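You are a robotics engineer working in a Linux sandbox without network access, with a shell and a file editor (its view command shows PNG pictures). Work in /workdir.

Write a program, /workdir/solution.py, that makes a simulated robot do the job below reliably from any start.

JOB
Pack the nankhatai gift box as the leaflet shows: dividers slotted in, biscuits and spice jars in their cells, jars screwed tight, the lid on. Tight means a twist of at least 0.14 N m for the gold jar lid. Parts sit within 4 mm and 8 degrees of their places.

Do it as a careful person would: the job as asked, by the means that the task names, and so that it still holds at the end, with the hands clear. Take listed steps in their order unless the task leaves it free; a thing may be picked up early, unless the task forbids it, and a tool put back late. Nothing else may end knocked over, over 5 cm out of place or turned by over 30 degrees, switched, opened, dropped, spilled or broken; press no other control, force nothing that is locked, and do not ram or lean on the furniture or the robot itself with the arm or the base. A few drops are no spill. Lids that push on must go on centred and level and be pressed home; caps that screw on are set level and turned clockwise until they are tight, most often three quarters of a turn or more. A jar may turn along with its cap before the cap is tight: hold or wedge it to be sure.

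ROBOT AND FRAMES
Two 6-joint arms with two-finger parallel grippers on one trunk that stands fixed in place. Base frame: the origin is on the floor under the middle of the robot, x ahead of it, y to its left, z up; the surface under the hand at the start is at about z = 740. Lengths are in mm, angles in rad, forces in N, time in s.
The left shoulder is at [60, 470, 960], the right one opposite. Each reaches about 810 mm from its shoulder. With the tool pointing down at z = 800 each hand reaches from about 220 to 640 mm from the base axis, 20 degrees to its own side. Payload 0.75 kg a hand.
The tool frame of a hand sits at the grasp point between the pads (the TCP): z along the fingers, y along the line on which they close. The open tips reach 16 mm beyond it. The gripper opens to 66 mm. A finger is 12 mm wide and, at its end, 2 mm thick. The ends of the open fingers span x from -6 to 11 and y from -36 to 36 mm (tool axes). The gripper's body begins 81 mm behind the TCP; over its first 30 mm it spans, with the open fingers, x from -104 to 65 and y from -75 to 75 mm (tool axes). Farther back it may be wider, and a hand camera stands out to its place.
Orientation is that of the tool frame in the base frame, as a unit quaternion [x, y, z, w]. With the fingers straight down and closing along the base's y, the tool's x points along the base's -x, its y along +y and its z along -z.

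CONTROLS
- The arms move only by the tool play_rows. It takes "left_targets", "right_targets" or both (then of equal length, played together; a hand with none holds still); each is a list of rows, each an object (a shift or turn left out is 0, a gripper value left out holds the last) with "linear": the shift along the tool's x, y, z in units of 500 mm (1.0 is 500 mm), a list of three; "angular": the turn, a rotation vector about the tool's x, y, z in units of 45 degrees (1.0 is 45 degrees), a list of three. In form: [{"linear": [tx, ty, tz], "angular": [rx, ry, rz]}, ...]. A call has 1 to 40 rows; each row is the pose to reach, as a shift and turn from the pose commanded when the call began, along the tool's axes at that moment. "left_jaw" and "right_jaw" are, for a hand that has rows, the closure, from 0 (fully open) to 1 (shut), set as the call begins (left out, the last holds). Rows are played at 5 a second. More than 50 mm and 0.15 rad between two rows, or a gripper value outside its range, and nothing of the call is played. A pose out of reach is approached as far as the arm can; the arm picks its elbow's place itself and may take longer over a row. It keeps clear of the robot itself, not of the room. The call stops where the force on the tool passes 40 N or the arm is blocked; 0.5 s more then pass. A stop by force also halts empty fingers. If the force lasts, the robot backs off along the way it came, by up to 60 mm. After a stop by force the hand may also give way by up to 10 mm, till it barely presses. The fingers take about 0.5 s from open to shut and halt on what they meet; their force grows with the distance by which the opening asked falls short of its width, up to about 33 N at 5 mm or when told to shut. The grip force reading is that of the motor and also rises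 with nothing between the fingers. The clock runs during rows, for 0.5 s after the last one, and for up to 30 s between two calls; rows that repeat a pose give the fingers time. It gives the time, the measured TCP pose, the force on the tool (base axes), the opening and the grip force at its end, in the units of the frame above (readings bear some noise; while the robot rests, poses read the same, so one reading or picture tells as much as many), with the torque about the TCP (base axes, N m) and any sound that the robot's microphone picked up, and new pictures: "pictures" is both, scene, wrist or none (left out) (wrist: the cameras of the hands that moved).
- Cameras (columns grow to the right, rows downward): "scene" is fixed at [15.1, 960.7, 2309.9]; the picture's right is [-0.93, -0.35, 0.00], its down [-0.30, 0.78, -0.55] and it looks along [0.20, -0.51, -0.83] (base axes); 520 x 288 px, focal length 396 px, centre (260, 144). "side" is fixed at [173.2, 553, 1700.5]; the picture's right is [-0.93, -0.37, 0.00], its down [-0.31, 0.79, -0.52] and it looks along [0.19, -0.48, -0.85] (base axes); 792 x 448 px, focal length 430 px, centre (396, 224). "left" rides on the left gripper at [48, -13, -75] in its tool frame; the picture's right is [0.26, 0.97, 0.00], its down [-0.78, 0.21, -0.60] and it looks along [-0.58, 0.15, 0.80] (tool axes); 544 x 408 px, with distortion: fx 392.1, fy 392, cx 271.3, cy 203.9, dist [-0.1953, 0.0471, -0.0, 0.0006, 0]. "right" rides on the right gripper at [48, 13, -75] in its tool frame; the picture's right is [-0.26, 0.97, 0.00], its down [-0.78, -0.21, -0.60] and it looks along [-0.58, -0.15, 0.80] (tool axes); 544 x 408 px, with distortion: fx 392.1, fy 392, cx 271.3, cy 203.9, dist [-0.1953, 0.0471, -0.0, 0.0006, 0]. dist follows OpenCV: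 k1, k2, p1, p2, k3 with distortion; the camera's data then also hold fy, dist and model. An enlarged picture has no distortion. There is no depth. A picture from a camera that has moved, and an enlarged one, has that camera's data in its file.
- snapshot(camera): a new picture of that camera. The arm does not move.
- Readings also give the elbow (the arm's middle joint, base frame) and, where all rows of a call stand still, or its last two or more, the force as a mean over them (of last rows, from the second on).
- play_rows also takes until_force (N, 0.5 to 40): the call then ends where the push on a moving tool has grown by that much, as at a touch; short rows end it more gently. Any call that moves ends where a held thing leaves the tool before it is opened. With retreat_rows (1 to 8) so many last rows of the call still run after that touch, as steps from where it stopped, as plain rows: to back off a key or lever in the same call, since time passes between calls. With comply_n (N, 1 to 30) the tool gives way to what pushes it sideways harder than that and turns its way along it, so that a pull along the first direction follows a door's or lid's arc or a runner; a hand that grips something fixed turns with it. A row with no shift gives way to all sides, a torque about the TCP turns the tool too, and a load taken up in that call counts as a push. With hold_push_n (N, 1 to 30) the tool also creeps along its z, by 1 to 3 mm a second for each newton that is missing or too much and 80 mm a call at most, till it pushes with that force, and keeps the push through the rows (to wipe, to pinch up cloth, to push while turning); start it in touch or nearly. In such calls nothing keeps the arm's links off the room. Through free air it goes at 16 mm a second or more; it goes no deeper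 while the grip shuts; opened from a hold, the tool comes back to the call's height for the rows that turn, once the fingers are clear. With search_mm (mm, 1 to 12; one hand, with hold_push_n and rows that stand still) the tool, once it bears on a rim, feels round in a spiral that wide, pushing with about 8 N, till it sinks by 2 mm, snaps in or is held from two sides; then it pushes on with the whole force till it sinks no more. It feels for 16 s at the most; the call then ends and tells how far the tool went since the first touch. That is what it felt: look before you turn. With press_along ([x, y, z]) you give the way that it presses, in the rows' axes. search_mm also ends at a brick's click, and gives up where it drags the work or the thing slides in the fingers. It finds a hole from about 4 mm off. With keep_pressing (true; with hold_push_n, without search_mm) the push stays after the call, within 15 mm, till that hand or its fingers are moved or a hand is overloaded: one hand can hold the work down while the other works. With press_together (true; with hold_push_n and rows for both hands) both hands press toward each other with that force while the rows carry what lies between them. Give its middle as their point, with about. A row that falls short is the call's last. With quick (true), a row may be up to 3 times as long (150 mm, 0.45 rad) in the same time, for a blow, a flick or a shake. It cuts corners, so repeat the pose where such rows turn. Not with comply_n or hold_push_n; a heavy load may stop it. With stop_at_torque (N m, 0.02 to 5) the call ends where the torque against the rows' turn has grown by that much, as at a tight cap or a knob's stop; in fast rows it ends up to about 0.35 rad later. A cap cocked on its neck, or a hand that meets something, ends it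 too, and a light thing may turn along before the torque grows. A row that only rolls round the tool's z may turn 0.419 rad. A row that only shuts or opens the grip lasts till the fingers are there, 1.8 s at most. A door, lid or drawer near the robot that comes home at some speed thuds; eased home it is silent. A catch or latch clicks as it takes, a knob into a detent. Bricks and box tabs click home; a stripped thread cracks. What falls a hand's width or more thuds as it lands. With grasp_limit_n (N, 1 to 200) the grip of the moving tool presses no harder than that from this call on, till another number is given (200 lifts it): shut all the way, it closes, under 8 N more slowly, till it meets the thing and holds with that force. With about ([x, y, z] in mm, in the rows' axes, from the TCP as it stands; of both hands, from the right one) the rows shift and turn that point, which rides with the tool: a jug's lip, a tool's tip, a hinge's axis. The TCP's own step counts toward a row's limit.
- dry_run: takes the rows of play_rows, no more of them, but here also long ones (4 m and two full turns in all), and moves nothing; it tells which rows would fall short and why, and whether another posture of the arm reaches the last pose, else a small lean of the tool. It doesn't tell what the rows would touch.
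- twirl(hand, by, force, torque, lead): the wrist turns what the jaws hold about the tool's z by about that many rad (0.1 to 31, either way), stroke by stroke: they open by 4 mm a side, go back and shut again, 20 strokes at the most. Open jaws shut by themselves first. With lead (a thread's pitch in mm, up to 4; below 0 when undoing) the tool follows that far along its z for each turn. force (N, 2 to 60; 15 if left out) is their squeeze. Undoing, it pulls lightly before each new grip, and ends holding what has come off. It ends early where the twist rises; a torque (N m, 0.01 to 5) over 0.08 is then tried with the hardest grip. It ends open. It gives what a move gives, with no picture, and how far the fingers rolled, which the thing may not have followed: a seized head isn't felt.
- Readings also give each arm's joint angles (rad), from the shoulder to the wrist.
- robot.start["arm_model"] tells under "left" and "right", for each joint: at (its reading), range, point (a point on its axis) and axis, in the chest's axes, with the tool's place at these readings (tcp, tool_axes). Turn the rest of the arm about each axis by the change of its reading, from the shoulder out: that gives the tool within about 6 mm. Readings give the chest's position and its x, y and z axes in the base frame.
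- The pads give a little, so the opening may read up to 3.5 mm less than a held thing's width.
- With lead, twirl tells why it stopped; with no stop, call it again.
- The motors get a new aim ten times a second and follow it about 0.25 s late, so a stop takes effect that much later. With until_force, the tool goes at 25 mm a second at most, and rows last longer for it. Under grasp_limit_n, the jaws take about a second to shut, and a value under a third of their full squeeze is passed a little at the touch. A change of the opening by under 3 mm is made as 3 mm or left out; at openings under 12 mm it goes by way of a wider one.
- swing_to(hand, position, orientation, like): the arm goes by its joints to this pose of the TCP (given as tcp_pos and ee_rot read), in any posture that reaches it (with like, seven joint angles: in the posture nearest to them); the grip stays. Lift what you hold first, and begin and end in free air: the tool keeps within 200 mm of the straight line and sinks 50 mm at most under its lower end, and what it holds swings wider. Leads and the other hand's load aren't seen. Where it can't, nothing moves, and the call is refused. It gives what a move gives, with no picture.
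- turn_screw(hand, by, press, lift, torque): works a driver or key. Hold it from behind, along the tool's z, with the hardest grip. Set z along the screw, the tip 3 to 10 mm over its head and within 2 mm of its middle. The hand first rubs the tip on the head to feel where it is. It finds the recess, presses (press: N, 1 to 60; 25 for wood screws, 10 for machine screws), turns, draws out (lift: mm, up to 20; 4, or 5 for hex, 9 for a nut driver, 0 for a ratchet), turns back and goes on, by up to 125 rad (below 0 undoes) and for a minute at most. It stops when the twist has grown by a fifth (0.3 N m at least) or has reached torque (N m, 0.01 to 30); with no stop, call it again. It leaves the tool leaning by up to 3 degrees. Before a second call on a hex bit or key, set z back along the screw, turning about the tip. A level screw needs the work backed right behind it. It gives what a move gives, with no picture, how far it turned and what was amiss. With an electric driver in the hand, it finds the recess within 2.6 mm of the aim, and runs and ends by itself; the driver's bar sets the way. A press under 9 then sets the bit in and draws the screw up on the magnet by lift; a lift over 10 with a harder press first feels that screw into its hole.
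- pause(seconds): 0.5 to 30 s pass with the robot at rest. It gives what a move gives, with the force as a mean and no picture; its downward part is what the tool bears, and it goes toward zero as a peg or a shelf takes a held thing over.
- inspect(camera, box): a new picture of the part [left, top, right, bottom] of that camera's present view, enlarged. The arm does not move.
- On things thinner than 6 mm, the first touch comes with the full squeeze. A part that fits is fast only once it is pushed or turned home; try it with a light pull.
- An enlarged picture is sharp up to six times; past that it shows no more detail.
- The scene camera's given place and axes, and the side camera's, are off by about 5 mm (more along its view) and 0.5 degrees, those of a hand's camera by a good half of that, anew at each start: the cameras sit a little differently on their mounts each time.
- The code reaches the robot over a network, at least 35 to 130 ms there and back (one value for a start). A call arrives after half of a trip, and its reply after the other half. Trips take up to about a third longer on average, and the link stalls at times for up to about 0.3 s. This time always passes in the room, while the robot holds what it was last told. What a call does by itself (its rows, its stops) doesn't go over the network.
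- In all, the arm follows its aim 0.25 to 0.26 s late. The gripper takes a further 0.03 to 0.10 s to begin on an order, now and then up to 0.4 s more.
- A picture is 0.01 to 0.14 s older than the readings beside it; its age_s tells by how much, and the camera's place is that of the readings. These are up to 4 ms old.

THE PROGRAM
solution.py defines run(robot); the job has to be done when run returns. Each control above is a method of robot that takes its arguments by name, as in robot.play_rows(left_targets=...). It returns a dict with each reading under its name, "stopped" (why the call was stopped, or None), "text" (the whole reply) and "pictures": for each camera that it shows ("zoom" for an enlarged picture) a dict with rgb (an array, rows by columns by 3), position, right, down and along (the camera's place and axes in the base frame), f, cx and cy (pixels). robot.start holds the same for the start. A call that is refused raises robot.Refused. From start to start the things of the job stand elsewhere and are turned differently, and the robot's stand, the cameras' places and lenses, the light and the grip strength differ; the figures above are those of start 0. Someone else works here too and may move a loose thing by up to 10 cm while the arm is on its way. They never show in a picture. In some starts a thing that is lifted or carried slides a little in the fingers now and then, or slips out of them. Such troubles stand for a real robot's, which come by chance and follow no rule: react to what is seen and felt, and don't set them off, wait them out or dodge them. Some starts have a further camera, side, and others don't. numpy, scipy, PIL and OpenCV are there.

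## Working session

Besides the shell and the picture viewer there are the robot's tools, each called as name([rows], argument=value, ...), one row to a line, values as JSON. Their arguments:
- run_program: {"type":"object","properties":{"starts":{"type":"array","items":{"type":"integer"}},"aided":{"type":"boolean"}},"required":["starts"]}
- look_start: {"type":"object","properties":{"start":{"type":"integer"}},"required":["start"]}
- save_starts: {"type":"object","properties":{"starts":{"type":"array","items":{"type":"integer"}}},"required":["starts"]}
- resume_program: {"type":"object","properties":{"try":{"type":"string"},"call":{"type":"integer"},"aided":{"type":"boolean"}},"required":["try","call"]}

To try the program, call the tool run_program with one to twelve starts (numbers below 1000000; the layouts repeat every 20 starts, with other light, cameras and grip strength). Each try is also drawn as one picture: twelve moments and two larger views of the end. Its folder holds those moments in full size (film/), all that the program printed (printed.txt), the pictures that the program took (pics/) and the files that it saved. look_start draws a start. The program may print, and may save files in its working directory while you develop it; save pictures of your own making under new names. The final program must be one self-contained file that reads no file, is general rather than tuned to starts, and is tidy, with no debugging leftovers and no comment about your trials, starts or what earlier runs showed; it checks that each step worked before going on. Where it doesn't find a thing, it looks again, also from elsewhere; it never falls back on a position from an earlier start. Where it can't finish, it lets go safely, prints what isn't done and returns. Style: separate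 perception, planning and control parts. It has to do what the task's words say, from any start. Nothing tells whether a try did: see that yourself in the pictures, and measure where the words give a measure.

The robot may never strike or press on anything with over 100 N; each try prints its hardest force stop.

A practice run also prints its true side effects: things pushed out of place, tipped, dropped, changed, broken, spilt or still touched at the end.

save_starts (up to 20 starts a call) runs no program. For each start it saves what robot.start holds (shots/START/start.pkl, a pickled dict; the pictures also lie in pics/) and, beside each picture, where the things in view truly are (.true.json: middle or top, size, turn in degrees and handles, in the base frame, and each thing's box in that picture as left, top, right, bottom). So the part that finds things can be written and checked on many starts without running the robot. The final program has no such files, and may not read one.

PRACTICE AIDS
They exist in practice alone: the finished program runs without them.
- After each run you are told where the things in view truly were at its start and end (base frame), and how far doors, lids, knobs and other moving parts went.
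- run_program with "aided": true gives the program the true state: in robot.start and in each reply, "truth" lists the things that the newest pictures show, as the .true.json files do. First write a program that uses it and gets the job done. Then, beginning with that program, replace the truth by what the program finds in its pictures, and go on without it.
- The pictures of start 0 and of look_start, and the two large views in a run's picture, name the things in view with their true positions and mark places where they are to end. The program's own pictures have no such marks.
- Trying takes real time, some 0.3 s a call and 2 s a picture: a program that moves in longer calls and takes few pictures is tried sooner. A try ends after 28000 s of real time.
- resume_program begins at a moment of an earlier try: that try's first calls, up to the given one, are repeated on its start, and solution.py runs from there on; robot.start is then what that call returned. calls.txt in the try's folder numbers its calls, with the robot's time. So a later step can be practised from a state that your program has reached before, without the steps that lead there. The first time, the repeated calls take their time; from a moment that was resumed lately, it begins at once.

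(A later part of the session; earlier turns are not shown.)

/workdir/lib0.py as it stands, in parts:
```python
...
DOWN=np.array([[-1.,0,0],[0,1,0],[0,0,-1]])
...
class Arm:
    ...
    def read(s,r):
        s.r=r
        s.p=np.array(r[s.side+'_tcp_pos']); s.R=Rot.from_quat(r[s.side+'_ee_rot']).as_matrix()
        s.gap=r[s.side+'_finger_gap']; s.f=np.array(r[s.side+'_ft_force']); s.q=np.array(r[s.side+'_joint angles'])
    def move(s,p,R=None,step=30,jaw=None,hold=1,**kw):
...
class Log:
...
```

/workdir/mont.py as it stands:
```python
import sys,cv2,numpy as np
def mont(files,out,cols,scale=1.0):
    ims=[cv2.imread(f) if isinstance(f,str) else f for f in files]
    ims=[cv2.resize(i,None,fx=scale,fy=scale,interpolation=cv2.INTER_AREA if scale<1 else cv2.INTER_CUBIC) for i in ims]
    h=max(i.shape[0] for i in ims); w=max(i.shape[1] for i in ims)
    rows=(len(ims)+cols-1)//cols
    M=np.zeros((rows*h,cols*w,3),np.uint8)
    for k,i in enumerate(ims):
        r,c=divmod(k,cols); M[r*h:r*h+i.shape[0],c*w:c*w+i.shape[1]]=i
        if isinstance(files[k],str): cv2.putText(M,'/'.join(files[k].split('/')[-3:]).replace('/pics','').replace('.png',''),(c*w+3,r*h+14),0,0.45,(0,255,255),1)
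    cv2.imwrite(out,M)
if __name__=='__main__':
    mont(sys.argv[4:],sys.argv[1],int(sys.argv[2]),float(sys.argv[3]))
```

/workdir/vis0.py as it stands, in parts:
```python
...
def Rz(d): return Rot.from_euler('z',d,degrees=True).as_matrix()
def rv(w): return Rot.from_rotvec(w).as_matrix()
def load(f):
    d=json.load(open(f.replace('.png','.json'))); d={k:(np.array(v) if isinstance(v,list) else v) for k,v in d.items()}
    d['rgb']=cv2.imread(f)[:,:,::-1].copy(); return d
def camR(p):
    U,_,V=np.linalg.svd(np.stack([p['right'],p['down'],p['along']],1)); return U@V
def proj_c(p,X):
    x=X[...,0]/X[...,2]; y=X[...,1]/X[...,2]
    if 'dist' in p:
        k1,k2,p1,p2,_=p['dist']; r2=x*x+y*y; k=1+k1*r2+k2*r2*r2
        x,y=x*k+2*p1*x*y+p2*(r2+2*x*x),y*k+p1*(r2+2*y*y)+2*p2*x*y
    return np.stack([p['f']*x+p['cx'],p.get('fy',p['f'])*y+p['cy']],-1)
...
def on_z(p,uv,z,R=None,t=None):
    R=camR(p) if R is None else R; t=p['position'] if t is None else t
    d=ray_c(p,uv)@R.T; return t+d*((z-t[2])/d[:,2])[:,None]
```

```bash
cd /workdir; cat >> vis0.py <<'E'
GOLD=np.array([.13,.69]);WOOD=np.array([.24,.37]);WHITE=np.array([0,.09]);RED=np.array([1.3,-.1])
def box_edges(d,C):
    """edges (A,B,inward side vector S, kind) visible from camera C (box frame)"""
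    ox,oy,ix,iy,top,fl,gx,gy,gw,fz=d
    E=[]
    for ax in (0,1):
        o,i,ol,il,g=(ox,ix,oy,iy,gy) if ax==0 else (oy,iy,ox,ix,gx)
        F,FL=(106,98.5) if ax==0 else (98.5,106)
        for s in (-1,1):
            def P(a,b,z): return np.array([s*a,b,z] if ax==0 else [b,s*a,z],float)
            n=P(1,0,0); c=C@n
            spans=[(-il+3,-g-5),(-g+5,g-5),(g+5,il-3)]
            for a,b in spans:
                if c<i: 
                    E.append((P(i,a,fl),P(i,b,fl),-n,'gw'))
                    if c<i-25: E.append((P(i,a,top),P(i,b,top),-n-[0,0,1],'dk'))
                else: E.append((P(i,a,top),P(i,b,top),-n,'gw'))
            if c>o:
                E.append((P(o,-ol+2,fz),P(o,ol-2,fz),n,'gr'))
                if c>o+25: E.append((P(o,-ol+2,top),P(o,ol-2,top),n-[0,0,1],'dk'))
            else:
                hid=(o-c)*(top-fz)/(C[2]-top)
                if hid>F-o+1: E.append((P(o,-ol+2,top),P(o,ol-2,top),n,'gt'))
                elif hid<F-o-2: E.append((P(o,-ol+2,top),P(o,ol-2,top),n,'gr'))
            if c<i-25:
                for gs in (-g,g):
                    for e in (-1,1):
                        E.append((P(i,gs+e*gw,fl+2),P(i,gs+e*gw,top-4),P(0,-e,0)*(1 if ax==0 else 1),'dk'))
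    return E
def sample(E,n=8):
    P=[];T=[];S=[];K=[]
    for A,B,s,k in E:
        m=n if np.linalg.norm(B-A)<100 else 3*n
        for u in (np.arange(m)+.5)/m:
            P.append(A+u*(B-A));T.append((B-A)/np.linalg.norm(B-A));S.append(s);K.append(k)
    return np.array(P),np.array(T),np.array(S),np.array(K)
def feats(rgb):
    L=np.log(cv2.GaussianBlur(rgb.astype(np.float32),(0,0),0.7)+4)
    return np.dstack([L[...,0]-L[...,1],L[...,1]-L[...,2],L.mean(2)])
DIR={'gw':np.r_[WHITE-GOLD,0],'gr':np.r_[RED-GOLD,0],'gt':np.r_[WOOD-GOLD,0],'dk':np.array([0,0,-.35])}
def search(p,F,R,t,P,T,S,K,L):
    X=(P-t)@R; uv=proj_c(p,X); tn=proj_c(p,(P+T-t)@R)-uv; tn/=np.linalg.norm(tn,axis=1)[:,None]
    n=np.c_[-tn[:,1],tn[:,0]]; n*=np.sign(((proj_c(p,(P+S*.2-t)@R)-uv)*n).sum(1))[:,None]
    s=np.arange(-L-3,L+3.01,.5)
    g=uv[:,None,None]+s[None,:,None,None]*n[:,None,None]+np.array([-1,0,1])[None,None,:,None]*tn[:,None,None]-.5
    H,W=F.shape[:2]
    def smp(F): return cv2.remap(F,g[...,0].reshape(len(P),-1).astype(np.float32),g[...,1].reshape(len(P),-1).astype(np.float32),cv2.INTER_LINEAR,borderMode=cv2.BORDER_REPLICATE).reshape(len(P),len(s),3,3).mean(2)
    pr=smp(F); rgb=smp(p['rgb'].astype(np.float32))
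    D=np.array([DIR[k] for k in K]); y=(pr*D[:,None]).sum(2)/(D*D).sum(1)[:,None]
    gr=y[:,6:]-y[:,:-6]; ss=s[3:-3]
    gr=np.minimum(gr,1.5)*(1-.3*(ss/(L+1))**2)
    j=gr[:,3:-3].argmax(1)+3; ar=np.arange(len(P)); st=gr[ar,j]
    # refine in rgb
    w=rgb[ar[:,None],j[:,None]+np.arange(-2,9)[None]]
    dd=w[:,-1]-w[:,0]; a=((w-w[:,:1])*dd[:,None]).sum(2)/((dd*dd).sum(1)[:,None]+1e-6)
    off=ss[j]+2.5-.5*(np.clip(a,0,1).sum(1)-.5)
    q=uv+off[:,None]*n
    ok=(st>.3)&(X[:,2]>20)&(uv>2).all(1)&(uv[:,0]<W-2)&(uv[:,1]<H-2)&(np.hypot(X[:,0],X[:,1])<X[:,2]*1.1)
    ok&=(w[:,0].max(1)>55)&((w[:,-1].max(1)>55)|(K=='dk')|(K=='gr'))
    return q,n,ok
def fit(p,R,t,d,Ls=(30,20,12,6,3,2),free=None):
    F=feats(p['rgb'])
    for L in Ls:
        P,T,S,K=sample(box_edges(d,t)); q,n,ok=search(p,F,R,t,P,T,S,K,L)
        def res(x):
            return np.r_[((proj_c(p,(P[ok]-t-x[3:])@(rv(x[:3]/200)@R))-q[ok])*n[ok]).sum(1),x*(.1 if L>10 else .01)]
        o=least_squares(res,np.zeros(6),loss='cauchy',f_scale=max(.5,L/8))
        R=rv(o.x[:3]/200)@R;t=t+o.x[3:]
    return R,t,(P,q,n,ok,K,o.fun[:-6])
def draw(p,R,t,info,k=1.5):
    P,q,n,ok,K,r=info; im=cv2.resize(p['rgb'][:,:,::-1],None,fx=k,fy=k,interpolation=cv2.INTER_CUBIC)
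    uv=proj_c(p,(P-t)@R); rr=np.full(len(P),9.);rr[ok]=r
    for u,a in zip(uv,rr):
        if abs(u).max()<3000: cv2.circle(im,tuple((u*k*16-8).astype(int)),20,(0,255,0) if abs(a)<1 else (0,0,255),-1,16,4)
    return im
E
cat > t1.py <<'E'
from vis0 import *
import glob
from mont import mont
d=np.array([100,92.5,92.5,85,26.7,4.5,31.2,28.7,1.7,4])
B=Rz(-77);b=np.array([434,25,740.])
ims=[];out=[]
for f in sorted(glob.glob('runs/004_start0/pics/0*_left.png'))+['runs/004_start0/pics/004_zoom.png','runs/004_start0/pics/005_zoom.png']:
    p=load(f);R0=B.T@camR(p);t0=(p['position']-b)@B
    R,t,info=fit(p,R0,t0,d)
    w=Rot.from_matrix(B@R@R0.T@B.T).as_rotvec()
    tcp=np.array([48,-13,-75.]); RT=np.array([[0.26,0.97,0],[-0.78,0.21,-0.60],[-0.58,0.15,0.80]]); c=-RT@tcp
    print(f[-12:],np.degrees(w),B@(t-t0),'tcp',B@(t+R@c-t0-R0@c),info[3].sum(),(abs(info[5])<1).sum(),np.median(abs(info[5])).round(2))
    ims.append(draw(p,R,t,info,1)); out.append((p,R,t,info))
mont(ims[:12],'v/a.png',4,0.9)
pickle.dump(out,open('fit1.pkl','wb'))
E
python3 t1.py
```

```text
000_left.png [ 3.1  -1.66 -2.58] [ 1.47 -7.68 -1.77] tcp [ 4.27 -5.88  0.42] 180 176 0.23
010_left.png [ 2.18 -2.26 -2.56] [-0.84 -2.67 -4.81] tcp [ 2.67 -2.08 -2.34] 226 187 0.32
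011_left.png [ 2.01 -2.37 -3.18] [-2.01 -1.6  -5.31] tcp [ 1.74 -1.79 -2.8 ] 222 194 0.36
013_left.png [ 2.11 -2.65 -3.25] [-3.67 -1.13 -6.31] tcp [ 0.45 -1.27 -3.53] 186 156 0.29
014_left.png [ 2.33 -1.66 -2.79] [-0.92 -3.69 -3.52] tcp [ 1.85 -3.09 -1.57] 153 126 0.29
015_left.png [ 2.3  -1.6  -2.85] [-1.61 -3.9  -4.13] tcp [ 1.62 -3.21 -1.9 ] 158 126 0.33
016_left.png [ 1.74 -3.2  -3.9 ] [-6.23  0.78 -7.  ] tcp [-0.58 -0.15 -3.73] 141 124 0.34
018_left.png [ 1.81 -2.13 -3.62] [-3.4  -1.46 -5.18] tcp [ 0.87 -2.   -2.73] 173 155 0.27
019_left.png [ 2.23 -2.3  -2.98] [-3.22 -1.61 -5.47] tcp [ 0.88 -1.21 -2.7 ] 167 143 0.26
020_left.png [ 2.16 -2.3  -3.13] [-0.55 -2.92 -2.75] tcp [ 0.17 -1.31 -3.43] 217 188 0.23
022_left.png [ 2.24 -2.17 -3.32] [-0.56 -3.06 -2.36] tcp [-0.2  -1.42 -3.19] 245 218 0.34
023_left.png [ 2.17 -2.17 -3.3 ] [-0.13 -2.   -3.81] tcp [ 1.48 -1.83 -2.86] 178 149 0.25
024_left.png [ 1.64 -2.71 -3.44] [-5.54  0.17 -6.11] tcp [ 0.37  0.38 -3.46] 148 136 0.25
026_left.png [ 1.76 -2.51 -2.7 ] [-4.74 -2.09 -4.67] tcp [ 0.85 -0.19 -2.78] 191 168 0.39
027_left.png [ 1.97 -2.57 -3.34] [-2.84 -1.28 -6.38] tcp [ 1.3  -1.59 -3.7 ] 225 180 0.39
004_zoom.png [-0.37  0.42  0.47] [ 5.27 -2.28 -6.35] tcp [ 5.11 -2.61 -6.18] 306 230 0.38
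005_zoom.png [0.41 0.58 0.46] [-0.58 -6.53  9.53] tcp [-0.93 -5.86  8.98] 322 283 0.36
```

View /workdir/v/a.png

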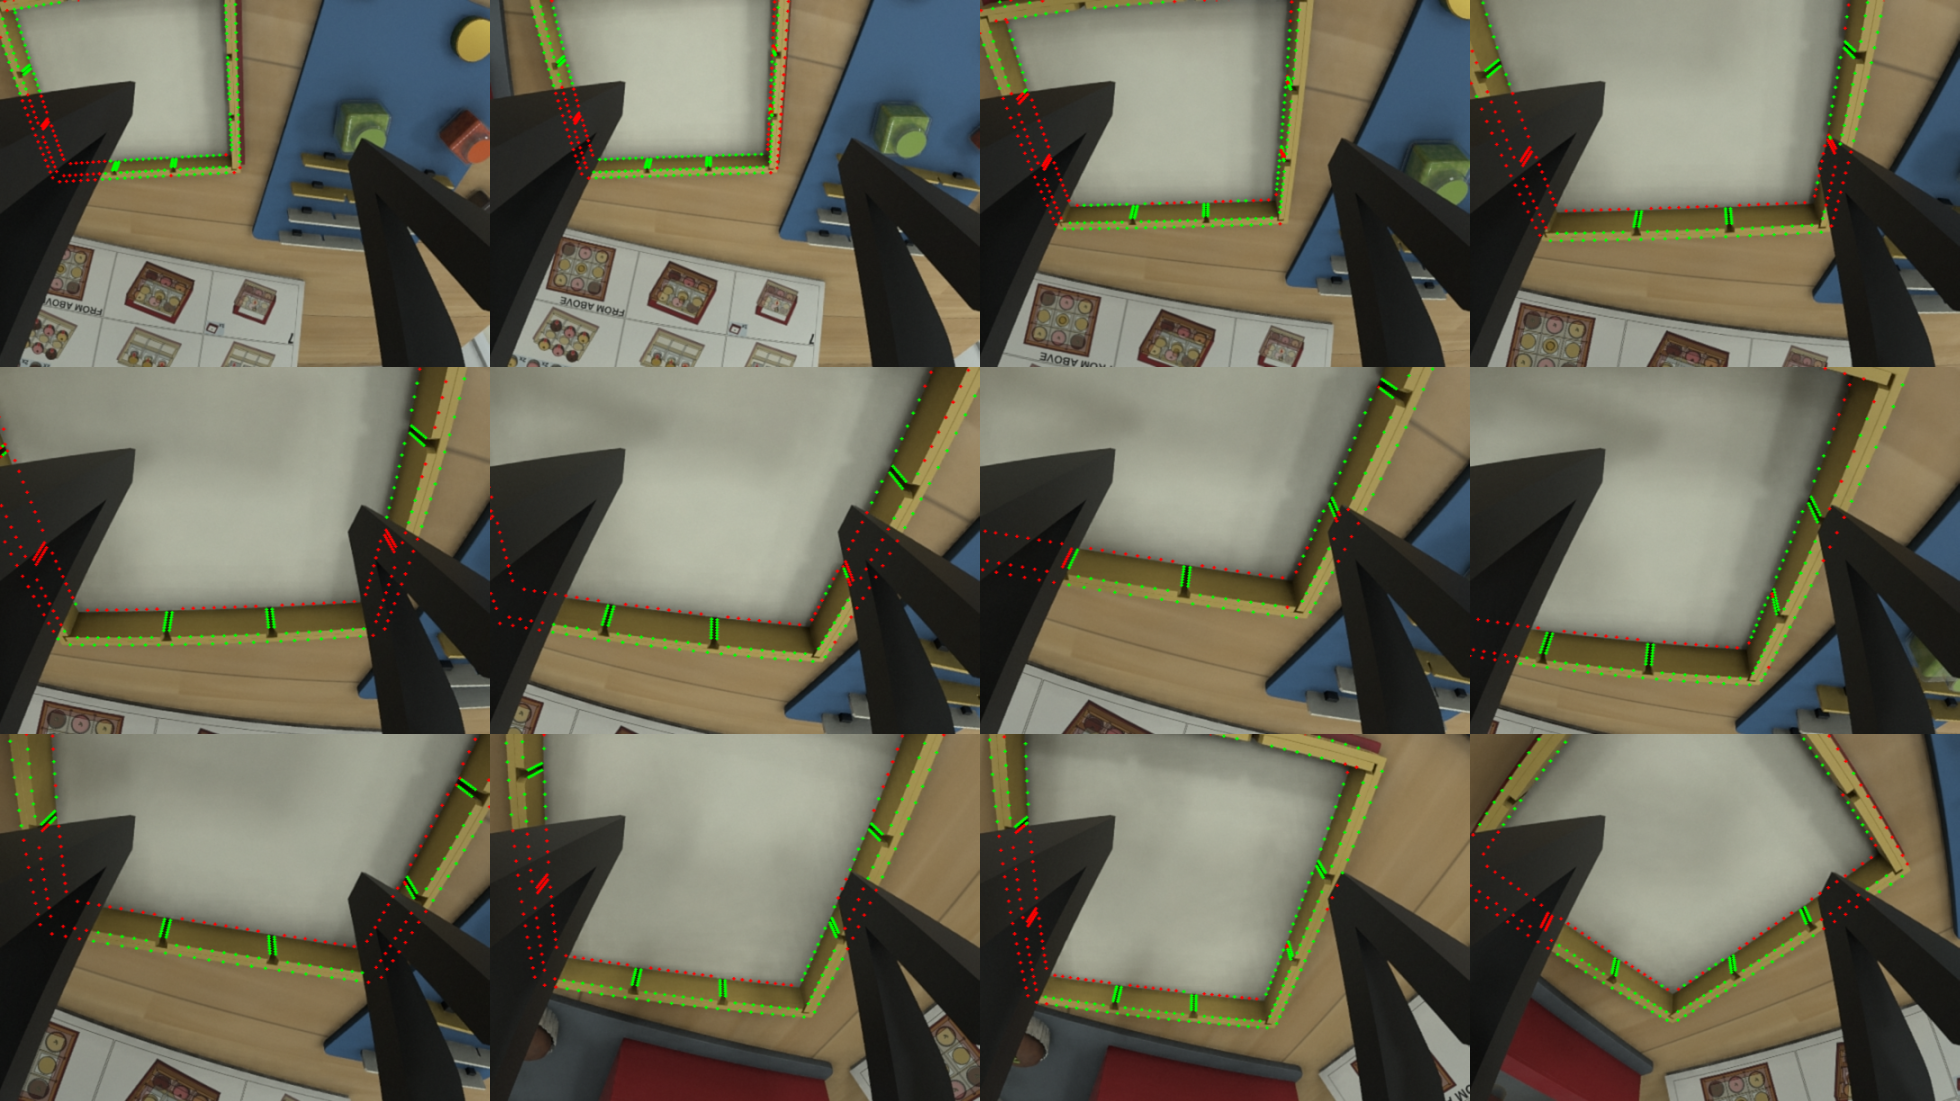

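```bash
cd /workdir; cat > t2.py <<'E'
from vis0 import *
import vis0
d=np.array([100,92.5,92.5,85,26.7,4.5,31.2,28.7,1.7,4])
out=pickle.load(open('fit1.pkl','rb'))
B=Rz(-77);b=np.array([434,25,740.])
for it in range(3):
    obs=[]
    for p,R,t,info in out:
        R,t,info=fit(p,R,t,d,(4,3))
        P,T,S,K=sample(box_edges(d,t)); q,n,ok=search(p,feats(p['rgb']),R,t,P,T,S,K,3)
        # linear dependence of P on d
        J=[]
        for i in range(len(d)):
            e=d.copy();e[i]+=1e-4;J.append((sample(box_edges(e,t))[0]-P)/1e-4)
        obs.append((p,R,t,P[ok],np.array(J)[:,ok],q[ok],n[ok],K[ok]))
    def res(x):
        r=[]
        for k,(p,R,t,P,J,q,n,K) in enumerate(obs):
            y=x[10+6*k:16+6*k]
            r.append(((proj_c(p,(P+np.tensordot(x[:10],J,1)-t-y[3:])@(rv(y[:3]/200)@R))-q)*n).sum(1))
        r.append([(d[0]+x[0]-100)*100,(d[4]+x[4]-27)*100])
        return np.concatenate(r)
    o=least_squares(res,np.zeros(10+6*len(obs)),loss='cauchy',f_scale=.5,max_nfev=12)
    d=d+o.x[:10];print(d,np.median(abs(o.fun)))
    out=[(p,rv(o.x[10+6*k:13+6*k]/200)@R,t+o.x[13+6*k:16+6*k],None) for k,(p,R,t,*_) in enumerate(obs)]
for p,R,t,_ in out:
    R0=B.T@camR(p);t0=(p['position']-b)@B
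    w=Rot.from_matrix(B@R@R0.T@B.T).as_rotvec()
    tcp=np.array([48,-13,-75.]); RT=np.array([[0.26,0.97,0],[-0.78,0.21,-0.60],[-0.58,0.15,0.80]]); c=-RT@tcp
    print(np.degrees(w),B@(t-t0),'tcp',B@(t+R@c-t0-R0@c),p['position'])
p,R,t,_=out[-2]
print(on_z(p,np.array([(122,425),(655.5,77.5)])+.5,d[9],R,t))
print(on_z(p,np.array([(235.6,4.5),(644,57.8),(131.5,392.5),(252.5,20.5),(242,12),(635,64),(143,385),(366.8,28.6),(381.2,30.3),(493.5,45),(507.8,47)])+.5,27,R,t))
print(on_z(p,np.array([(123.5,431)])+.5,0,R,t))
pickle.dump(out,open('fit2.pkl','wb'))
E
time python3 t2.py
```

```text
[100.07  92.65  92.11  84.7   28.71   8.09  31.1   28.65   1.63   8.47] 0.10442077116310906
[100.    92.55  92.05  84.6   28.23   7.64  31.08  28.63   1.63   8.06] 0.10261242793000987
[100.    92.55  92.05  84.61  27.     6.41  31.08  28.63   1.63   6.84] 0.10170770934902429
[ 2.24 -2.45 -2.73] [-1.51 -2.8  -5.72] tcp [ 2.3  -2.25 -3.07] [ 289.6   92.9 1059.3]
[ 2.11 -2.55 -2.51] [-1.77 -2.56 -6.09] tcp [ 2.1  -2.04 -3.38] [ 301.8   49.2 1052.6]
[ 2.01 -2.44 -3.16] [-1.79 -1.76 -5.76] tcp [ 2.05 -1.94 -3.18] [305.2  44.2 978.4]
[ 2.2  -2.33 -3.13] [-2.41 -1.84 -5.44] tcp [ 1.29 -1.73 -2.92] [349.6  27.8 931.2]
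[ 2.15 -2.32 -3.34] [-2.44 -1.49 -5.22] tcp [ 1.27 -1.64 -2.72] [353.5  24.4 897.3]
[ 2.17 -2.22 -3.4 ] [-3.14 -1.91 -5.6 ] tcp [ 1.09 -1.86 -2.93] [356.8  17.  890. ]
[ 2.28 -2.42 -3.46] [-3.74 -1.44 -5.95] tcp [ 0.78 -1.27 -3.09] [388.3  38.7 896.3]
[ 2.06 -1.95 -3.58] [-2.61 -2.19 -4.76] tcp [ 1.43 -2.36 -2.34] [335.1  35.4 882. ]
[ 2.28 -2.3  -2.89] [-2.85 -1.83 -5.53] tcp [ 1.21 -1.3  -2.74] [387.9   1.  907.2]
[ 2.33 -2.42 -3.05] [-1.06 -3.78 -2.46] tcp [-0.11 -1.91 -3.21] [410.7 101.4 922.4]
[ 2.44 -2.33 -3.24] [-1.23 -4.14 -1.96] tcp [-0.59 -2.21 -2.86] [413.3 136.5 934.9]
[ 2.33 -2.45 -3.19] [-1.1  -2.86 -4.19] tcp [ 0.91 -2.43 -3.05] [355.8  82.  934.8]
[ 2.3  -2.21 -3.21] [-3.47 -2.45 -5.9 ] tcp [ 1.66 -1.25 -3.06] [372.   17.9 938.8]
[ 1.92 -2.54 -2.67] [-4.59 -2.31 -5.07] tcp [ 1.02 -0.2  -3.05] [396.9 -50.3 944.1]
[ 1.99 -2.41 -3.28] [-1.94 -1.79 -5.75] tcp [ 1.98 -2.01 -3.21] [304.3  45.5 965.4]
[-0.23  0.17  0.58] [ 0.7  -6.52 -7.94] tcp [ 0.95 -6.63 -7.81] [ 173.2  553.  1700.5]
[0.2  0.35 0.48] [-5.25 -5.89 -2.89] tcp [-5.27 -5.47 -3.18] [  15.1  960.7 2309.9]
[[-105.26   97.65    6.84]
 [ 104.35  -97.72    6.84]]
[[ 99.63  92.41  27.  ]
 [ 99.8  -92.15  27.  ]
 [-99.94  92.36  27.  ]
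 [ 92.14  83.07  27.  ]
 [ 96.    88.7   27.  ]
 [ 95.83 -88.66  27.  ]
 [-95.81  88.54  27.  ]
 [ 95.9   31.89  27.  ]
 [ 96.    25.39  27.  ]
 [ 96.04 -25.28  27.  ]
 [ 95.97 -31.72  27.  ]]
[[-104.57   98.07    0.  ]]
real	0m10.381s
user	0m14.771s
sys	0m0.178s
```

```bash
cd /workdir; cat > kin.py <<'E'
import numpy as np
from scipy.spatial.transform import Rotation as Rot
def rv(w): return Rot.from_rotvec(w).as_matrix()
def lg(R): return Rot.from_matrix(R).as_rotvec()
class Kin:
    def __init__(s,st,side):
        m=st['arm_model'][side]; keep=[i for i,a in enumerate(m['axis']) if np.any(a)]; s.keep=keep
        s.at=np.array(m['at'])[keep]; s.ax=np.array(m['axis'])[keep]; s.ax/=np.linalg.norm(s.ax,axis=1)[:,None]
        c=np.array([0,0,960.]); s.pt=np.array(m['point'])[keep]+c; s.tcp=np.array(m['tcp'])+c
        U,_,V=np.linalg.svd(np.array(m['tool_axes']).T); s.R=U@V; s.rng=np.array(m['range'])[keep]
    def fk(s,q,jac=False):
        R=np.eye(3);t=np.zeros(3);P=[];A=[]
        Rs=Rot.from_rotvec(s.ax*(q-s.at)[:,None]).as_matrix()
        for i in range(6):
            P.append(R@s.pt[i]+t);A.append(R@s.ax[i]); t=t+R@(s.pt[i]-Rs[i]@s.pt[i]);R=R@Rs[i]
        p=R@s.tcp+t
        if jac:
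            A=np.array(A);return p,R@s.R,np.vstack([np.cross(A,p-np.array(P)).T,A.T])
        return p,R@s.R
    def ik(s,p,R,q):
        q=np.array(q,float)
        for _ in range(60):
            a,B,J=s.fk(q,True); e=np.r_[p-a,200*lg(R@B.T)]; J[3:]*=200
            if np.linalg.norm(e)<.01: break
            d=np.linalg.solve(J.T@J+25*np.eye(6),J.T@e); q=np.clip(q+d/max(1,abs(d).max()/.3),s.rng[:,0],s.rng[:,1])
        return q,np.linalg.norm(e)
E
cat > t3.py <<'E'
from kin import *
import pickle,sys
np.set_printoptions(precision=1,suppress=True,linewidth=190)
log=pickle.load(open(sys.argv[1]+'/log.pkl','rb')); st=log[0][2]
side='left';K=Kin(st,side)
p=np.array(st[side+'_tcp_pos']);R=Rot.from_quat(st[side+'_ee_rot']).as_matrix()
qp=K.at
for n,kw,r in log[1:]:
    if side+'_targets' not in kw: continue
    row=kw[side+'_targets'][-1]; p=p+R@np.array(row['linear'])*500; R=R@rv(np.array(row['angular'])*np.pi/4)
    q=np.array(r[side+'_joint angles'])[K.keep]; pm=np.array(r[side+'_tcp_pos']);Rm=Rot.from_quat(r[side+'_ee_rot']).as_matrix()
    qc,e=K.ik(p,R,q); qm,_=K.ik(pm,Rm,q)
    print('dq',(qm-qp)*1000,'cmd-meas',(qc-qm)*1000,'p',p-pm,'fk',K.fk(q)[0]-pm,'f',np.array(r[side+'_ft_force']),'tau',K.fk(q,True)[2].T@np.r_[np.array(r[side+'_ft_force'])/1000,r[side+'_torque']]);qp=qm
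E
python3 t3.py runs/004_start0
```

```text
dq [-817.6 -903.7  946.9   10.   -63.  -817.6] cmd-meas [ 1.8 -2.2 -1.  -9.7  8.2  5.4] p [-1.3  1.7  0.7] fk [ 0.1 -0.  -0. ] f [ 5.  -0.5  0.9] tau [-0.  -0.2 -1.8 -0.  -1.3 -0. ]
dq [  850.7  1061.7 -1179.     -9.8   126.3   856.3] cmd-meas [  0.9  10.7 -12.3  -1.8   7.6   0.9] p [ 0.7 -1.1 -1.7] fk [ 0.3  0.2 -0.2] f [-7.   9.9 -2.7] tau [ 0.   0.9  3.1  0.1  2.2 -0.1]
dq [   0.4   65.3  140.1   -1.  -211.     2.6] cmd-meas [  1.5   1.1  16.7  -0.2 -10.6  -2.4] p [-2.1  1.7 -5.4] fk [-0.4 -0.5  0.7] f [ 1.  -0.7  2.9] tau [-0.2 -1.2 -0.8 -0.   0.1  0. ]
dq [ -48.9  205.8 -210.2    2.     8.4  -53.4] cmd-meas [-2.   7.4 -6.4 -0.9  3.4 -5.8] p [ 1.2  0.6 -2.2] fk [-0.3 -0.  -0. ] f [-7.8 10.4 -0.9] tau [-0.2  1.6  3.6 -0.   2.3  0. ]
dq [ -2.1  60.3   1.1  -0.3 -64.2  -4. ] cmd-meas [ -3.5   2.5  13.8  -1.  -11.9  -5.2] p [ 0.4  2.9 -5.3] fk [0.5 0.5 0.3] f [-1.   2.1  2.4] tau [-0.3 -0.8  0.2 -0.1  0.7  0. ]
dq [ -1.5   0.9  25.2  -2.1 -22.9 221.7] cmd-meas [-3.6 -3.   8.3  1.3 -4.3  0.5] p [ 0.6  2.  -0.7] fk [-0.1 -0.  -0.5] f [ 4.1 -5.1  1.3] tau [-0.  -1.4 -2.1  0.1 -1.  -0. ]
dq [-71.8   0.6 -22.2   8.8  12.9 -56.5] cmd-meas [ 3.   7.5 -7.  -5.4  5.9 -2.5] p [-0.6 -0.3 -2.1] fk [0.6 0.2 0.6] f [-8.   9.1 -0.4] tau [-0.1  1.7  3.4 -0.1  2.2 -0. ]
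dq [ 83.  -77.9 200.5 -11.4 -87.2  62.9] cmd-meas [ -2.4 -27.1  13.1  -0.3  -9.5   2.9] p [ 2.  -0.5 10.5] fk [-0.   0.3 -0.1] f [  8.6 -11.3  -3.6] tau [ 0.  -0.  -3.4  0.1 -2.6  0. ]
dq [ -36.5  191.8 -461.8    1.1  216.   -21.5] cmd-meas [-2.3 -4.3 13.1  4.1 -8.4 -1.5] p [-0.3  1.1 -1.4] fk [0.1 0.3 0.1] f [-10.9  12.4  -0.1] tau [0.2 1.9 3.9 0.  3.  0. ]
dq [  -43.3  -111.    167.      9.2   -16.7 -1612.8] cmd-meas [ -4.3 -29.3  16.7  -2.6  -1.9  -9.2] p [ 1.5  2.6 11.4] fk [-0.   0.5 -0.1] f [  9.2 -11.5  -3.4] tau [ 0.4 -0.  -3.2  0.3 -3.2  0. ]
dq [ -45.1 -120.8  182.1   -3.7  -68.8  -55.7] cmd-meas [  0.5 -25.9   9.6  -4.9  -6.    0.7] p [ 1.2 -0.2 11. ] fk [0.3 0.3 0.5] f [ 10.5 -11.4  -2.3] tau [ 0.3 -0.  -3.5  0.2 -2.8  0.1]
dq [ 90.5  -5.8  10.   -9.9 -12.3 739.2] cmd-meas [  1.  -20.9   2.2   0.5  -2.8   3.9] p [ 0.7 -1.9 10.5] fk [-0.8 -0.3  0.1] f [ 2.7 -3.1 -2.1] tau [-0.1  0.8 -0.5  0.1 -0.7  0. ]
dq [   0.4   -2.1   -8.6   10.2    4.7 1400.3] cmd-meas [  0.4 -14.3   3.5  -1.6  -5.1   1.5] p [ 0.9 -1.   6.6] fk [-0.6 -0.2  0.5] f [ 0.1 -0.5 -1.2] tau [ 0.1  0.7  0.3 -0.  -0.  -0. ]
dq [  65.1  222.  -435.5   -5.9  198.6  585.5] cmd-meas [ 0.9  5.8 -6.1  1.1  4.7  3.4] p [-0.7 -0.3 -1.5] fk [-0.   0.1 -0.2] f [-9.1 13.5 -1. ] tau [-0.3  1.8  3.6 -0.1  3.  -0. ]
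dq [    8.8  -348.6   571.3     7.2  -182.3 -1204.4] cmd-meas [  3.6 -18.8   3.9  -2.2  -0.2  -1.2] p [-1.  -0.9  8.3] fk [ 0.   0.2 -0.4] f [ 4.6 -5.8 -1.9] tau [-0.2  0.3 -1.7 -0.1 -1.6  0. ]
```

```bash
cd /workdir; cat lib0.py > solution.py; cat >> solution.py <<'E'
def run(robot):
    robot=Log(robot)
    L=Arm(robot,'left')
    L.move([420,40,850],DOWN)
    def rel(d,n=1,hold=0,w=(0,0,0),**kw):
        d=DOWN.T@np.array(d,float); w=DOWN.T@np.radians(w)
        p0=L.p; R0=L.R
        r=robot.play_rows(left_targets=[{'linear':list(d*k/n/500),'angular':list(w*k/n/(np.pi/4))} for k in list(range(1,n+1))+[n]*hold],**kw); L.read(r)
        print(np.round(DOWN@d,1),np.round(L.p-p0,1),L.p,L.f,r['t'])
    for i in range(3): rel([0,0,0])
    r=robot.pause(seconds=5); L.read(r); print(L.p)
    for ax in ([0,0,-1],[1,0,0],[0,1,0]):
        ax=np.array(ax)
        for s in (1,-1,1):
            for i in range(7): rel(ax*s*2)
    rel([0,0,0],hold=10)
    rel([-40,40,0],n=2); rel([0,0,0]); rel([0,0,0],hold=10)
    rel([40,-40,0],n=2); rel([0,0,0]); rel([0,0,0],hold=10)
    rel([-40,40,0],n=10); rel([0,0,0]); rel([0,0,0],hold=10)
    rel([40,-40,0],n=10); rel([0,0,0]); rel([0,0,0],hold=10)
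    rel([0,0,40],n=10); rel([0,0,0]); rel([0,0,0],hold=10)
    rel([0,0,-40],n=10); rel([0,0,0]); rel([0,0,0],hold=10)
E
```

```text
(no output)
```

run_program(starts=[0])

```text
start 0: the program ran to its end; ended at 101 s after 87 calls; force stops 0; side effects: none; picture: runs/005_start0/film.png
truly, at the start (base frame, mm): gift box middle [434.0, 25.0, 753.0], turned -77.0 degrees; long divider middle [480.0, 300.0, 758.0], turned -90.0 degrees; long divider middle [520.0, 300.0, 758.0], turned -90.0 degrees; short divider middle [560.0, 300.0, 758.0], turned -90.0 degrees; short divider middle [600.0, 300.0, 758.0], turned -90.0 degrees; square saffron jar middle [415.0, 373.0, 770.0], turned -23.0 degrees; square pistachio jar middle [429.0, 249.0, 770.0], turned -77.0 degrees; square clove jar middle [518.0, 474.0, 762.0], turned 68.0 degrees; cardamom biscuit case middle [315.0, -338.0, 764.0], turned 177.0 degrees; rose biscuit case middle [288.0, -155.0, 764.0], turned -90.0 degrees; cocoa biscuit case middle [375.0, -438.0, 756.0], turned -171.0 degrees; cocoa biscuit case middle [360.0, -158.0, 764.0], turned 47.0 degrees; rose biscuit case middle [387.0, -337.0, 764.0], turned -90.0 degrees; cardamom biscuit case middle [317.0, -255.0, 764.0], turned -90.0 degrees; gift box lid middle [532.0, -255.0, 786.0], turned -90.0 degrees; gold jar lid middle [328.0, 417.0, 754.0], turned -39.0 degrees
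truly, at the end (base frame, mm): gift box middle [434.0, 25.0, 753.0], turned -77.0 degrees; long divider middle [480.0, 300.0, 758.0], turned -90.0 degrees; long divider middle [520.0, 300.0, 758.0], turned -90.0 degrees; short divider middle [560.0, 300.0, 758.0], turned -90.0 degrees; short divider middle [600.0, 300.0, 758.0], turned -90.0 degrees; square saffron jar middle [415.0, 373.0, 770.0], turned -23.0 degrees; square pistachio jar middle [429.0, 249.0, 770.0], turned -77.0 degrees; square clove jar middle [518.0, 474.0, 762.0], turned 68.0 degrees; cardamom biscuit case middle [315.0, -338.0, 764.0], turned 177.0 degrees; rose biscuit case middle [288.0, -155.0, 764.0], turned -90.0 degrees; cocoa biscuit case middle [375.0, -438.0, 756.0], turned -171.0 degrees; cocoa biscuit case middle [360.0, -158.0, 764.0], turned 47.0 degrees; rose biscuit case middle [387.0, -337.0, 764.0], turned -90.0 degrees; cardamom biscuit case middle [317.0, -255.0, 764.0], turned -90.0 degrees; gift box lid middle [532.0, -255.0, 786.0], turned -90.0 degrees; gold jar lid middle [328.0, 417.0, 754.0], turned -39.0 degrees
.2 823.3] [ 12.3 -13.9  -1.5] 50.8
[0. 2. 0.] [-0.3  1.9  0.3] [431.3  54.1 823.6] [ 11.  -13.2  -3. ] 51.6
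[ 0. -2.  0.] [ 0.3 -0.5  0.5] [431.6  53.6 824.1] [-1.   2.  -3.7] 52.5
[ 0. -2.  0.] [ 1.7 -1.8  4.6] [433.3  51.8 828.7] [-3.7  4.  -3.3] 53.3
[ 0. -2.  0.] [ 1.4 -1.7  4. ] [434.7  50.1 832.7] [-5.2  7.6 -1.6] 54.2
[ 0. -2.  0.] [ 0.5 -2.9  3.8] [435.2  47.2 836.5] [-8.5 10.  -1.2] 55.0
[ 0. -2.  0.] [ 0.1 -2.5  1.5] [435.3  44.7 838. ] [-9.7 10.5 -0.1] 55.9
[ 0. -2.  0.] [ 0.1 -2.1  0.2] [435.4  42.6 838.2] [-9.9 12.2  1.3] 56.9
[ 0. -2.  0.] [ 0.2 -2.   0.3] [435.6  40.6 838.5] [-10.4  11.   -0.2] 57.7
[0. 2. 0.] [ 0.1  0.  -0.1] [435.7  40.6 838.4] [ 2.1 -2.5  1.3] 58.6
[0. 2. 0.] [-2.3  2.4 -6.1] [433.4  43.  832.3] [ 6.9 -7.7  0.4] 59.4
[0. 2. 0.] [-0.6  1.3 -2.3] [432.8  44.3 830. ] [  9.1 -10.3   0.3] 60.2
[0. 2. 0.] [-0.8  3.5 -5.1] [432.   47.8 824.9] [ 11.2 -12.8  -2.3] 61.1
[0. 2. 0.] [-0.7  1.6 -1.3] [431.3  49.4 823.6] [ 11.4 -13.3  -2.3] 61.9
[0. 2. 0.] [0.7 2.4 0.3] [432.   51.8 823.9] [ 11.5 -14.   -3.2] 62.8
[0. 2. 0.] [-0.8  1.9 -0.3] [431.2  53.7 823.6] [ 11.9 -13.6  -2.9] 63.6
[0. 0. 0.] [0.  0.1 0.5] [431.2  53.8 824.1] [ 10.3 -11.7  -2.6] 66.4
[-40.  40.   0.] [-36.7  40.4   3.3] [394.5  94.2 827.4] [ 7.6 -8.4 -2.1] 67.4
[0. 0. 0.] [-1.   1.4 -0.8] [393.5  95.6 826.6] [ 8.3 -9.1 -3.2] 68.3
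[0. 0. 0.] [-0.1  0.   0.4] [393.4  95.6 827. ] [ 7.8 -8.  -2.1] 71.1
[ 40. -40.   0.] [ 38.8 -42.1  11.1] [432.2  53.5 838.1] [-7.8  9.4  0.6] 72.1
[0. 0. 0.] [ 0.7 -1.   0.1] [432.9  52.5 838.2] [-8.8  9.7  0.4] 73.0
[0. 0. 0.] [ 0.2 -0.1  0. ] [433.1  52.4 838.2] [-6.8  8.3 -0.7] 75.8
[-40.  40.   0.] [-38.6  43.3 -11. ] [394.5  95.7 827.2] [ 7.4 -9.1 -2.9] 78.4
[0. 0. 0.] [-0.1  0.1  0. ] [394.4  95.8 827.2] [ 7.9 -8.8 -3.6] 79.3
[0. 0. 0.] [-0.2  0.   0.4] [394.2  95.8 827.6] [ 7.7 -6.7 -2.6] 82.1
[ 40. -40.   0.] [ 38.1 -42.8  10.1] [432.3  53.  837.7] [-9.1 10.2  0.4] 84.7
[0. 0. 0.] [ 0.2 -0.2  0. ] [432.5  52.8 837.7] [-8.2 10.2  0.4] 85.6
[0. 0. 0.] [ 0.3 -0.1  0.1] [432.8  52.7 837.8] [-7.   8.6  0.5] 88.4
[ 0.  0. 40.] [-1.3  1.5 22.6] [431.5  54.2 860.4] [ 4.  -4.  -3.3] 91.0
[0. 0. 0.] [-0.1  0.1  0.7] [431.4  54.3 861.1] [ 3.8 -5.5 -4.2] 91.9
[0. 0. 0.] [0.4 0.1 1. ] [431.8  54.4 862.1] [ 4.  -5.5 -2.8] 94.7
[  0.   0. -40.] [  3.   -3.5 -19.5] [434.8  50.9 842.6] [ 1.  -2.1  3.1] 97.3
[0. 0. 0.] [ 0.   0.1 -0.3] [434.8  51.  842.3] [ 1.3 -1.7  2.9] 98.2
[0. 0. 0.] [-0.2  0.3 -1.1] [434.6  51.3 841.2] [ 0.4 -0.8  2.8] 101.0
```

```bash
cd /workdir; cat > t3.py <<'E'
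from kin import *
import pickle,sys
np.set_printoptions(precision=1,suppress=True,linewidth=190)
log=pickle.load(open(sys.argv[1]+'/log.pkl','rb')); st=log[0][2]
side='left';K=Kin(st,side)
p=np.array(st[side+'_tcp_pos']);R=Rot.from_quat(st[side+'_ee_rot']).as_matrix()
qp=K.at;A=[]
for n,kw,r in log[1:]:
    if side+'_targets' not in kw: continue
    row=kw[side+'_targets'][-1]; p=p+R@np.array(row['linear'])*500; R=R@rv(np.array(row['angular'])*np.pi/4)
    q=np.array(r[side+'_joint angles'])[K.keep]; pm=np.array(r[side+'_tcp_pos']);Rm=Rot.from_quat(r[side+'_ee_rot']).as_matrix()
    qc,e=K.ik(p,R,q); qm,_=K.ik(pm,Rm,q)
    A.append(np.r_[qc,qm,K.fk(q,True)[2].T@np.r_[np.array(r[side+'_ft_force'])/1000,r[side+'_torque']],q])
A=np.array(A)
import cv2
im=np.full((1200,1700,3),255,np.uint8)
def pl(y,k,col,sc,c):
    pts=np.c_[20+np.arange(len(y))*19,100+k*200-(y-c)*sc].astype(np.int32); cv2.polylines(im,[pts],False,col,1)
    for a in pts: cv2.circle(im,tuple(a),2,col,-1)
for j in range(6):
    cv2.line(im,(0,100+200*j),(1700,100+200*j),(200,200,200))
    pl((A[:,j]-A[:,6+j])*1000,j,(0,0,255),3,0); pl(np.r_[0,np.diff(A[:,6+j])]*1000,j,(255,0,0),3,0);pl(A[:,12+j],j,(0,160,0),20,0)
cv2.imwrite('v/a.png',im)
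E
python3 t3.py runs/005_start0; head -30 runs/005_start0/printed.txt
```

```text
left to [420  40 850] err [-0.2  0.1  2.3] [-0.1 -0.1  0.2] f [-8.6 10.8  0. ] None t 2.0
[0. 0. 0.] [ 0.1 -0.1  0. ] [419.9  40.  852.3] [-9.1  9.7 -0.6] 2.8
[0. 0. 0.] [0.1 0.  0. ] [420.   40.  852.3] [-8.6  9.7  0.2] 3.7
[0. 0. 0.] [ 0.  -0.1  0. ] [420.   39.9 852.3] [-8.   8.5  0.6] 4.5
[420.3  39.6 852.2]
[ 0.  0. -2.] [-0.3  0.3 -1.7] [420.   39.9 850.5] [-9.4 10.6  0.3] 10.9
[ 0.  0. -2.] [ 0.  -0.1 -0.2] [420.   39.8 850.3] [-6.   4.6  2.3] 11.8
[ 0.  0. -2.] [ 0.9 -1.2 -0.5] [420.9  38.6 849.8] [-2.2  1.6  2.1] 12.6
[ 0.  0. -2.] [ 0.1 -0.2 -2.6] [421.   38.4 847.2] [-1.1  1.1  2.9] 13.4
[ 0.  0. -2.] [ 0.2 -0.1 -1.1] [421.2  38.3 846.1] [0.5 0.4 2.1] 14.2
[ 0.  0. -2.] [ 0.3 -0.3 -2.3] [421.5  38.  843.8] [ 1.3 -1.1  3.5] 15.2
[ 0.  0. -2.] [-0.6  0.5 -3.3] [420.9  38.5 840.5] [-2.2  4.2  2.8] 16.0
[0. 0. 2.] [ 0.1  0.  -0.1] [421.   38.5 840.4] [-3.1  3.4  0.9] 16.9
[0. 0. 2.] [-0.2  0.2 -0.1] [420.8  38.7 840.3] [-4.3  4.7 -0.8] 17.7
[0. 0. 2.] [-0.2  0.5  0. ] [420.6  39.2 840.3] [-2.4  3.3 -0.4] 18.5
[0. 0. 2.] [-0.3  0.3  0.1] [420.3  39.5 840.4] [ 1.6 -2.  -1.2] 19.4
[0. 0. 2.] [-0.9  1.   0.3] [419.4  40.5 840.7] [-3.2  3.6 -2. ] 20.2
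[0. 0. 2.] [-0.4  0.7  0.1] [419.   41.2 840.8] [-3.5  4.8 -3.2] 21.0
[0. 0. 2.] [ 0.2 -0.2  1.8] [419.2  41.  842.6] [-3.6  5.1 -1.9] 21.8
[ 0.  0. -2.] [ 0.1 -0.2  0.3] [419.3  40.8 842.9] [-4.1  4.8 -1.9] 22.7
[ 0.  0. -2.] [ 0.4 -0.6  0.1] [419.7  40.2 843. ] [ 5.  -4.1 -0.2] 23.5
[ 0.  0. -2.] [ 0.2 -0.3  0. ] [419.9  39.9 843. ] [1.7 0.3 0.9] 24.3
[ 0.  0. -2.] [ 0.7 -0.5 -0.6] [420.6  39.4 842.4] [ 2.3 -3.1  0.4] 25.2
[ 0.  0. -2.] [ 0.4 -0.7 -0.1] [421.   38.7 842.3] [ 1.2 -2.7  2.4] 26.0
[ 0.  0. -2.] [ 0.4 -0.4 -0.8] [421.4  38.3 841.5] [ 3.1 -3.3  1.8] 26.8
[ 0.  0. -2.] [-0.4  0.3 -2.1] [421.   38.6 839.4] [ 2.6 -2.5  2.8] 27.7
[2. 0. 0.] [-0.1  0.1 -0.6] [420.9  38.7 838.8] [-6.1  7.6  1.4] 28.5
[2. 0. 0.] [ 1.9 -0.1 -0.8] [422.8  38.6 838. ] [-9.3 11.1  0.5] 29.3
[2. 0. 0.] [2.1 0.3 0.1] [424.9  38.9 838.1] [-9.5 10.8  0. ] 30.1
[2. 0. 0.] [ 2.4 -0.3 -0.9] [427.3  38.6 837.2] [-7.3  9.6 -0.5] 31.0
```

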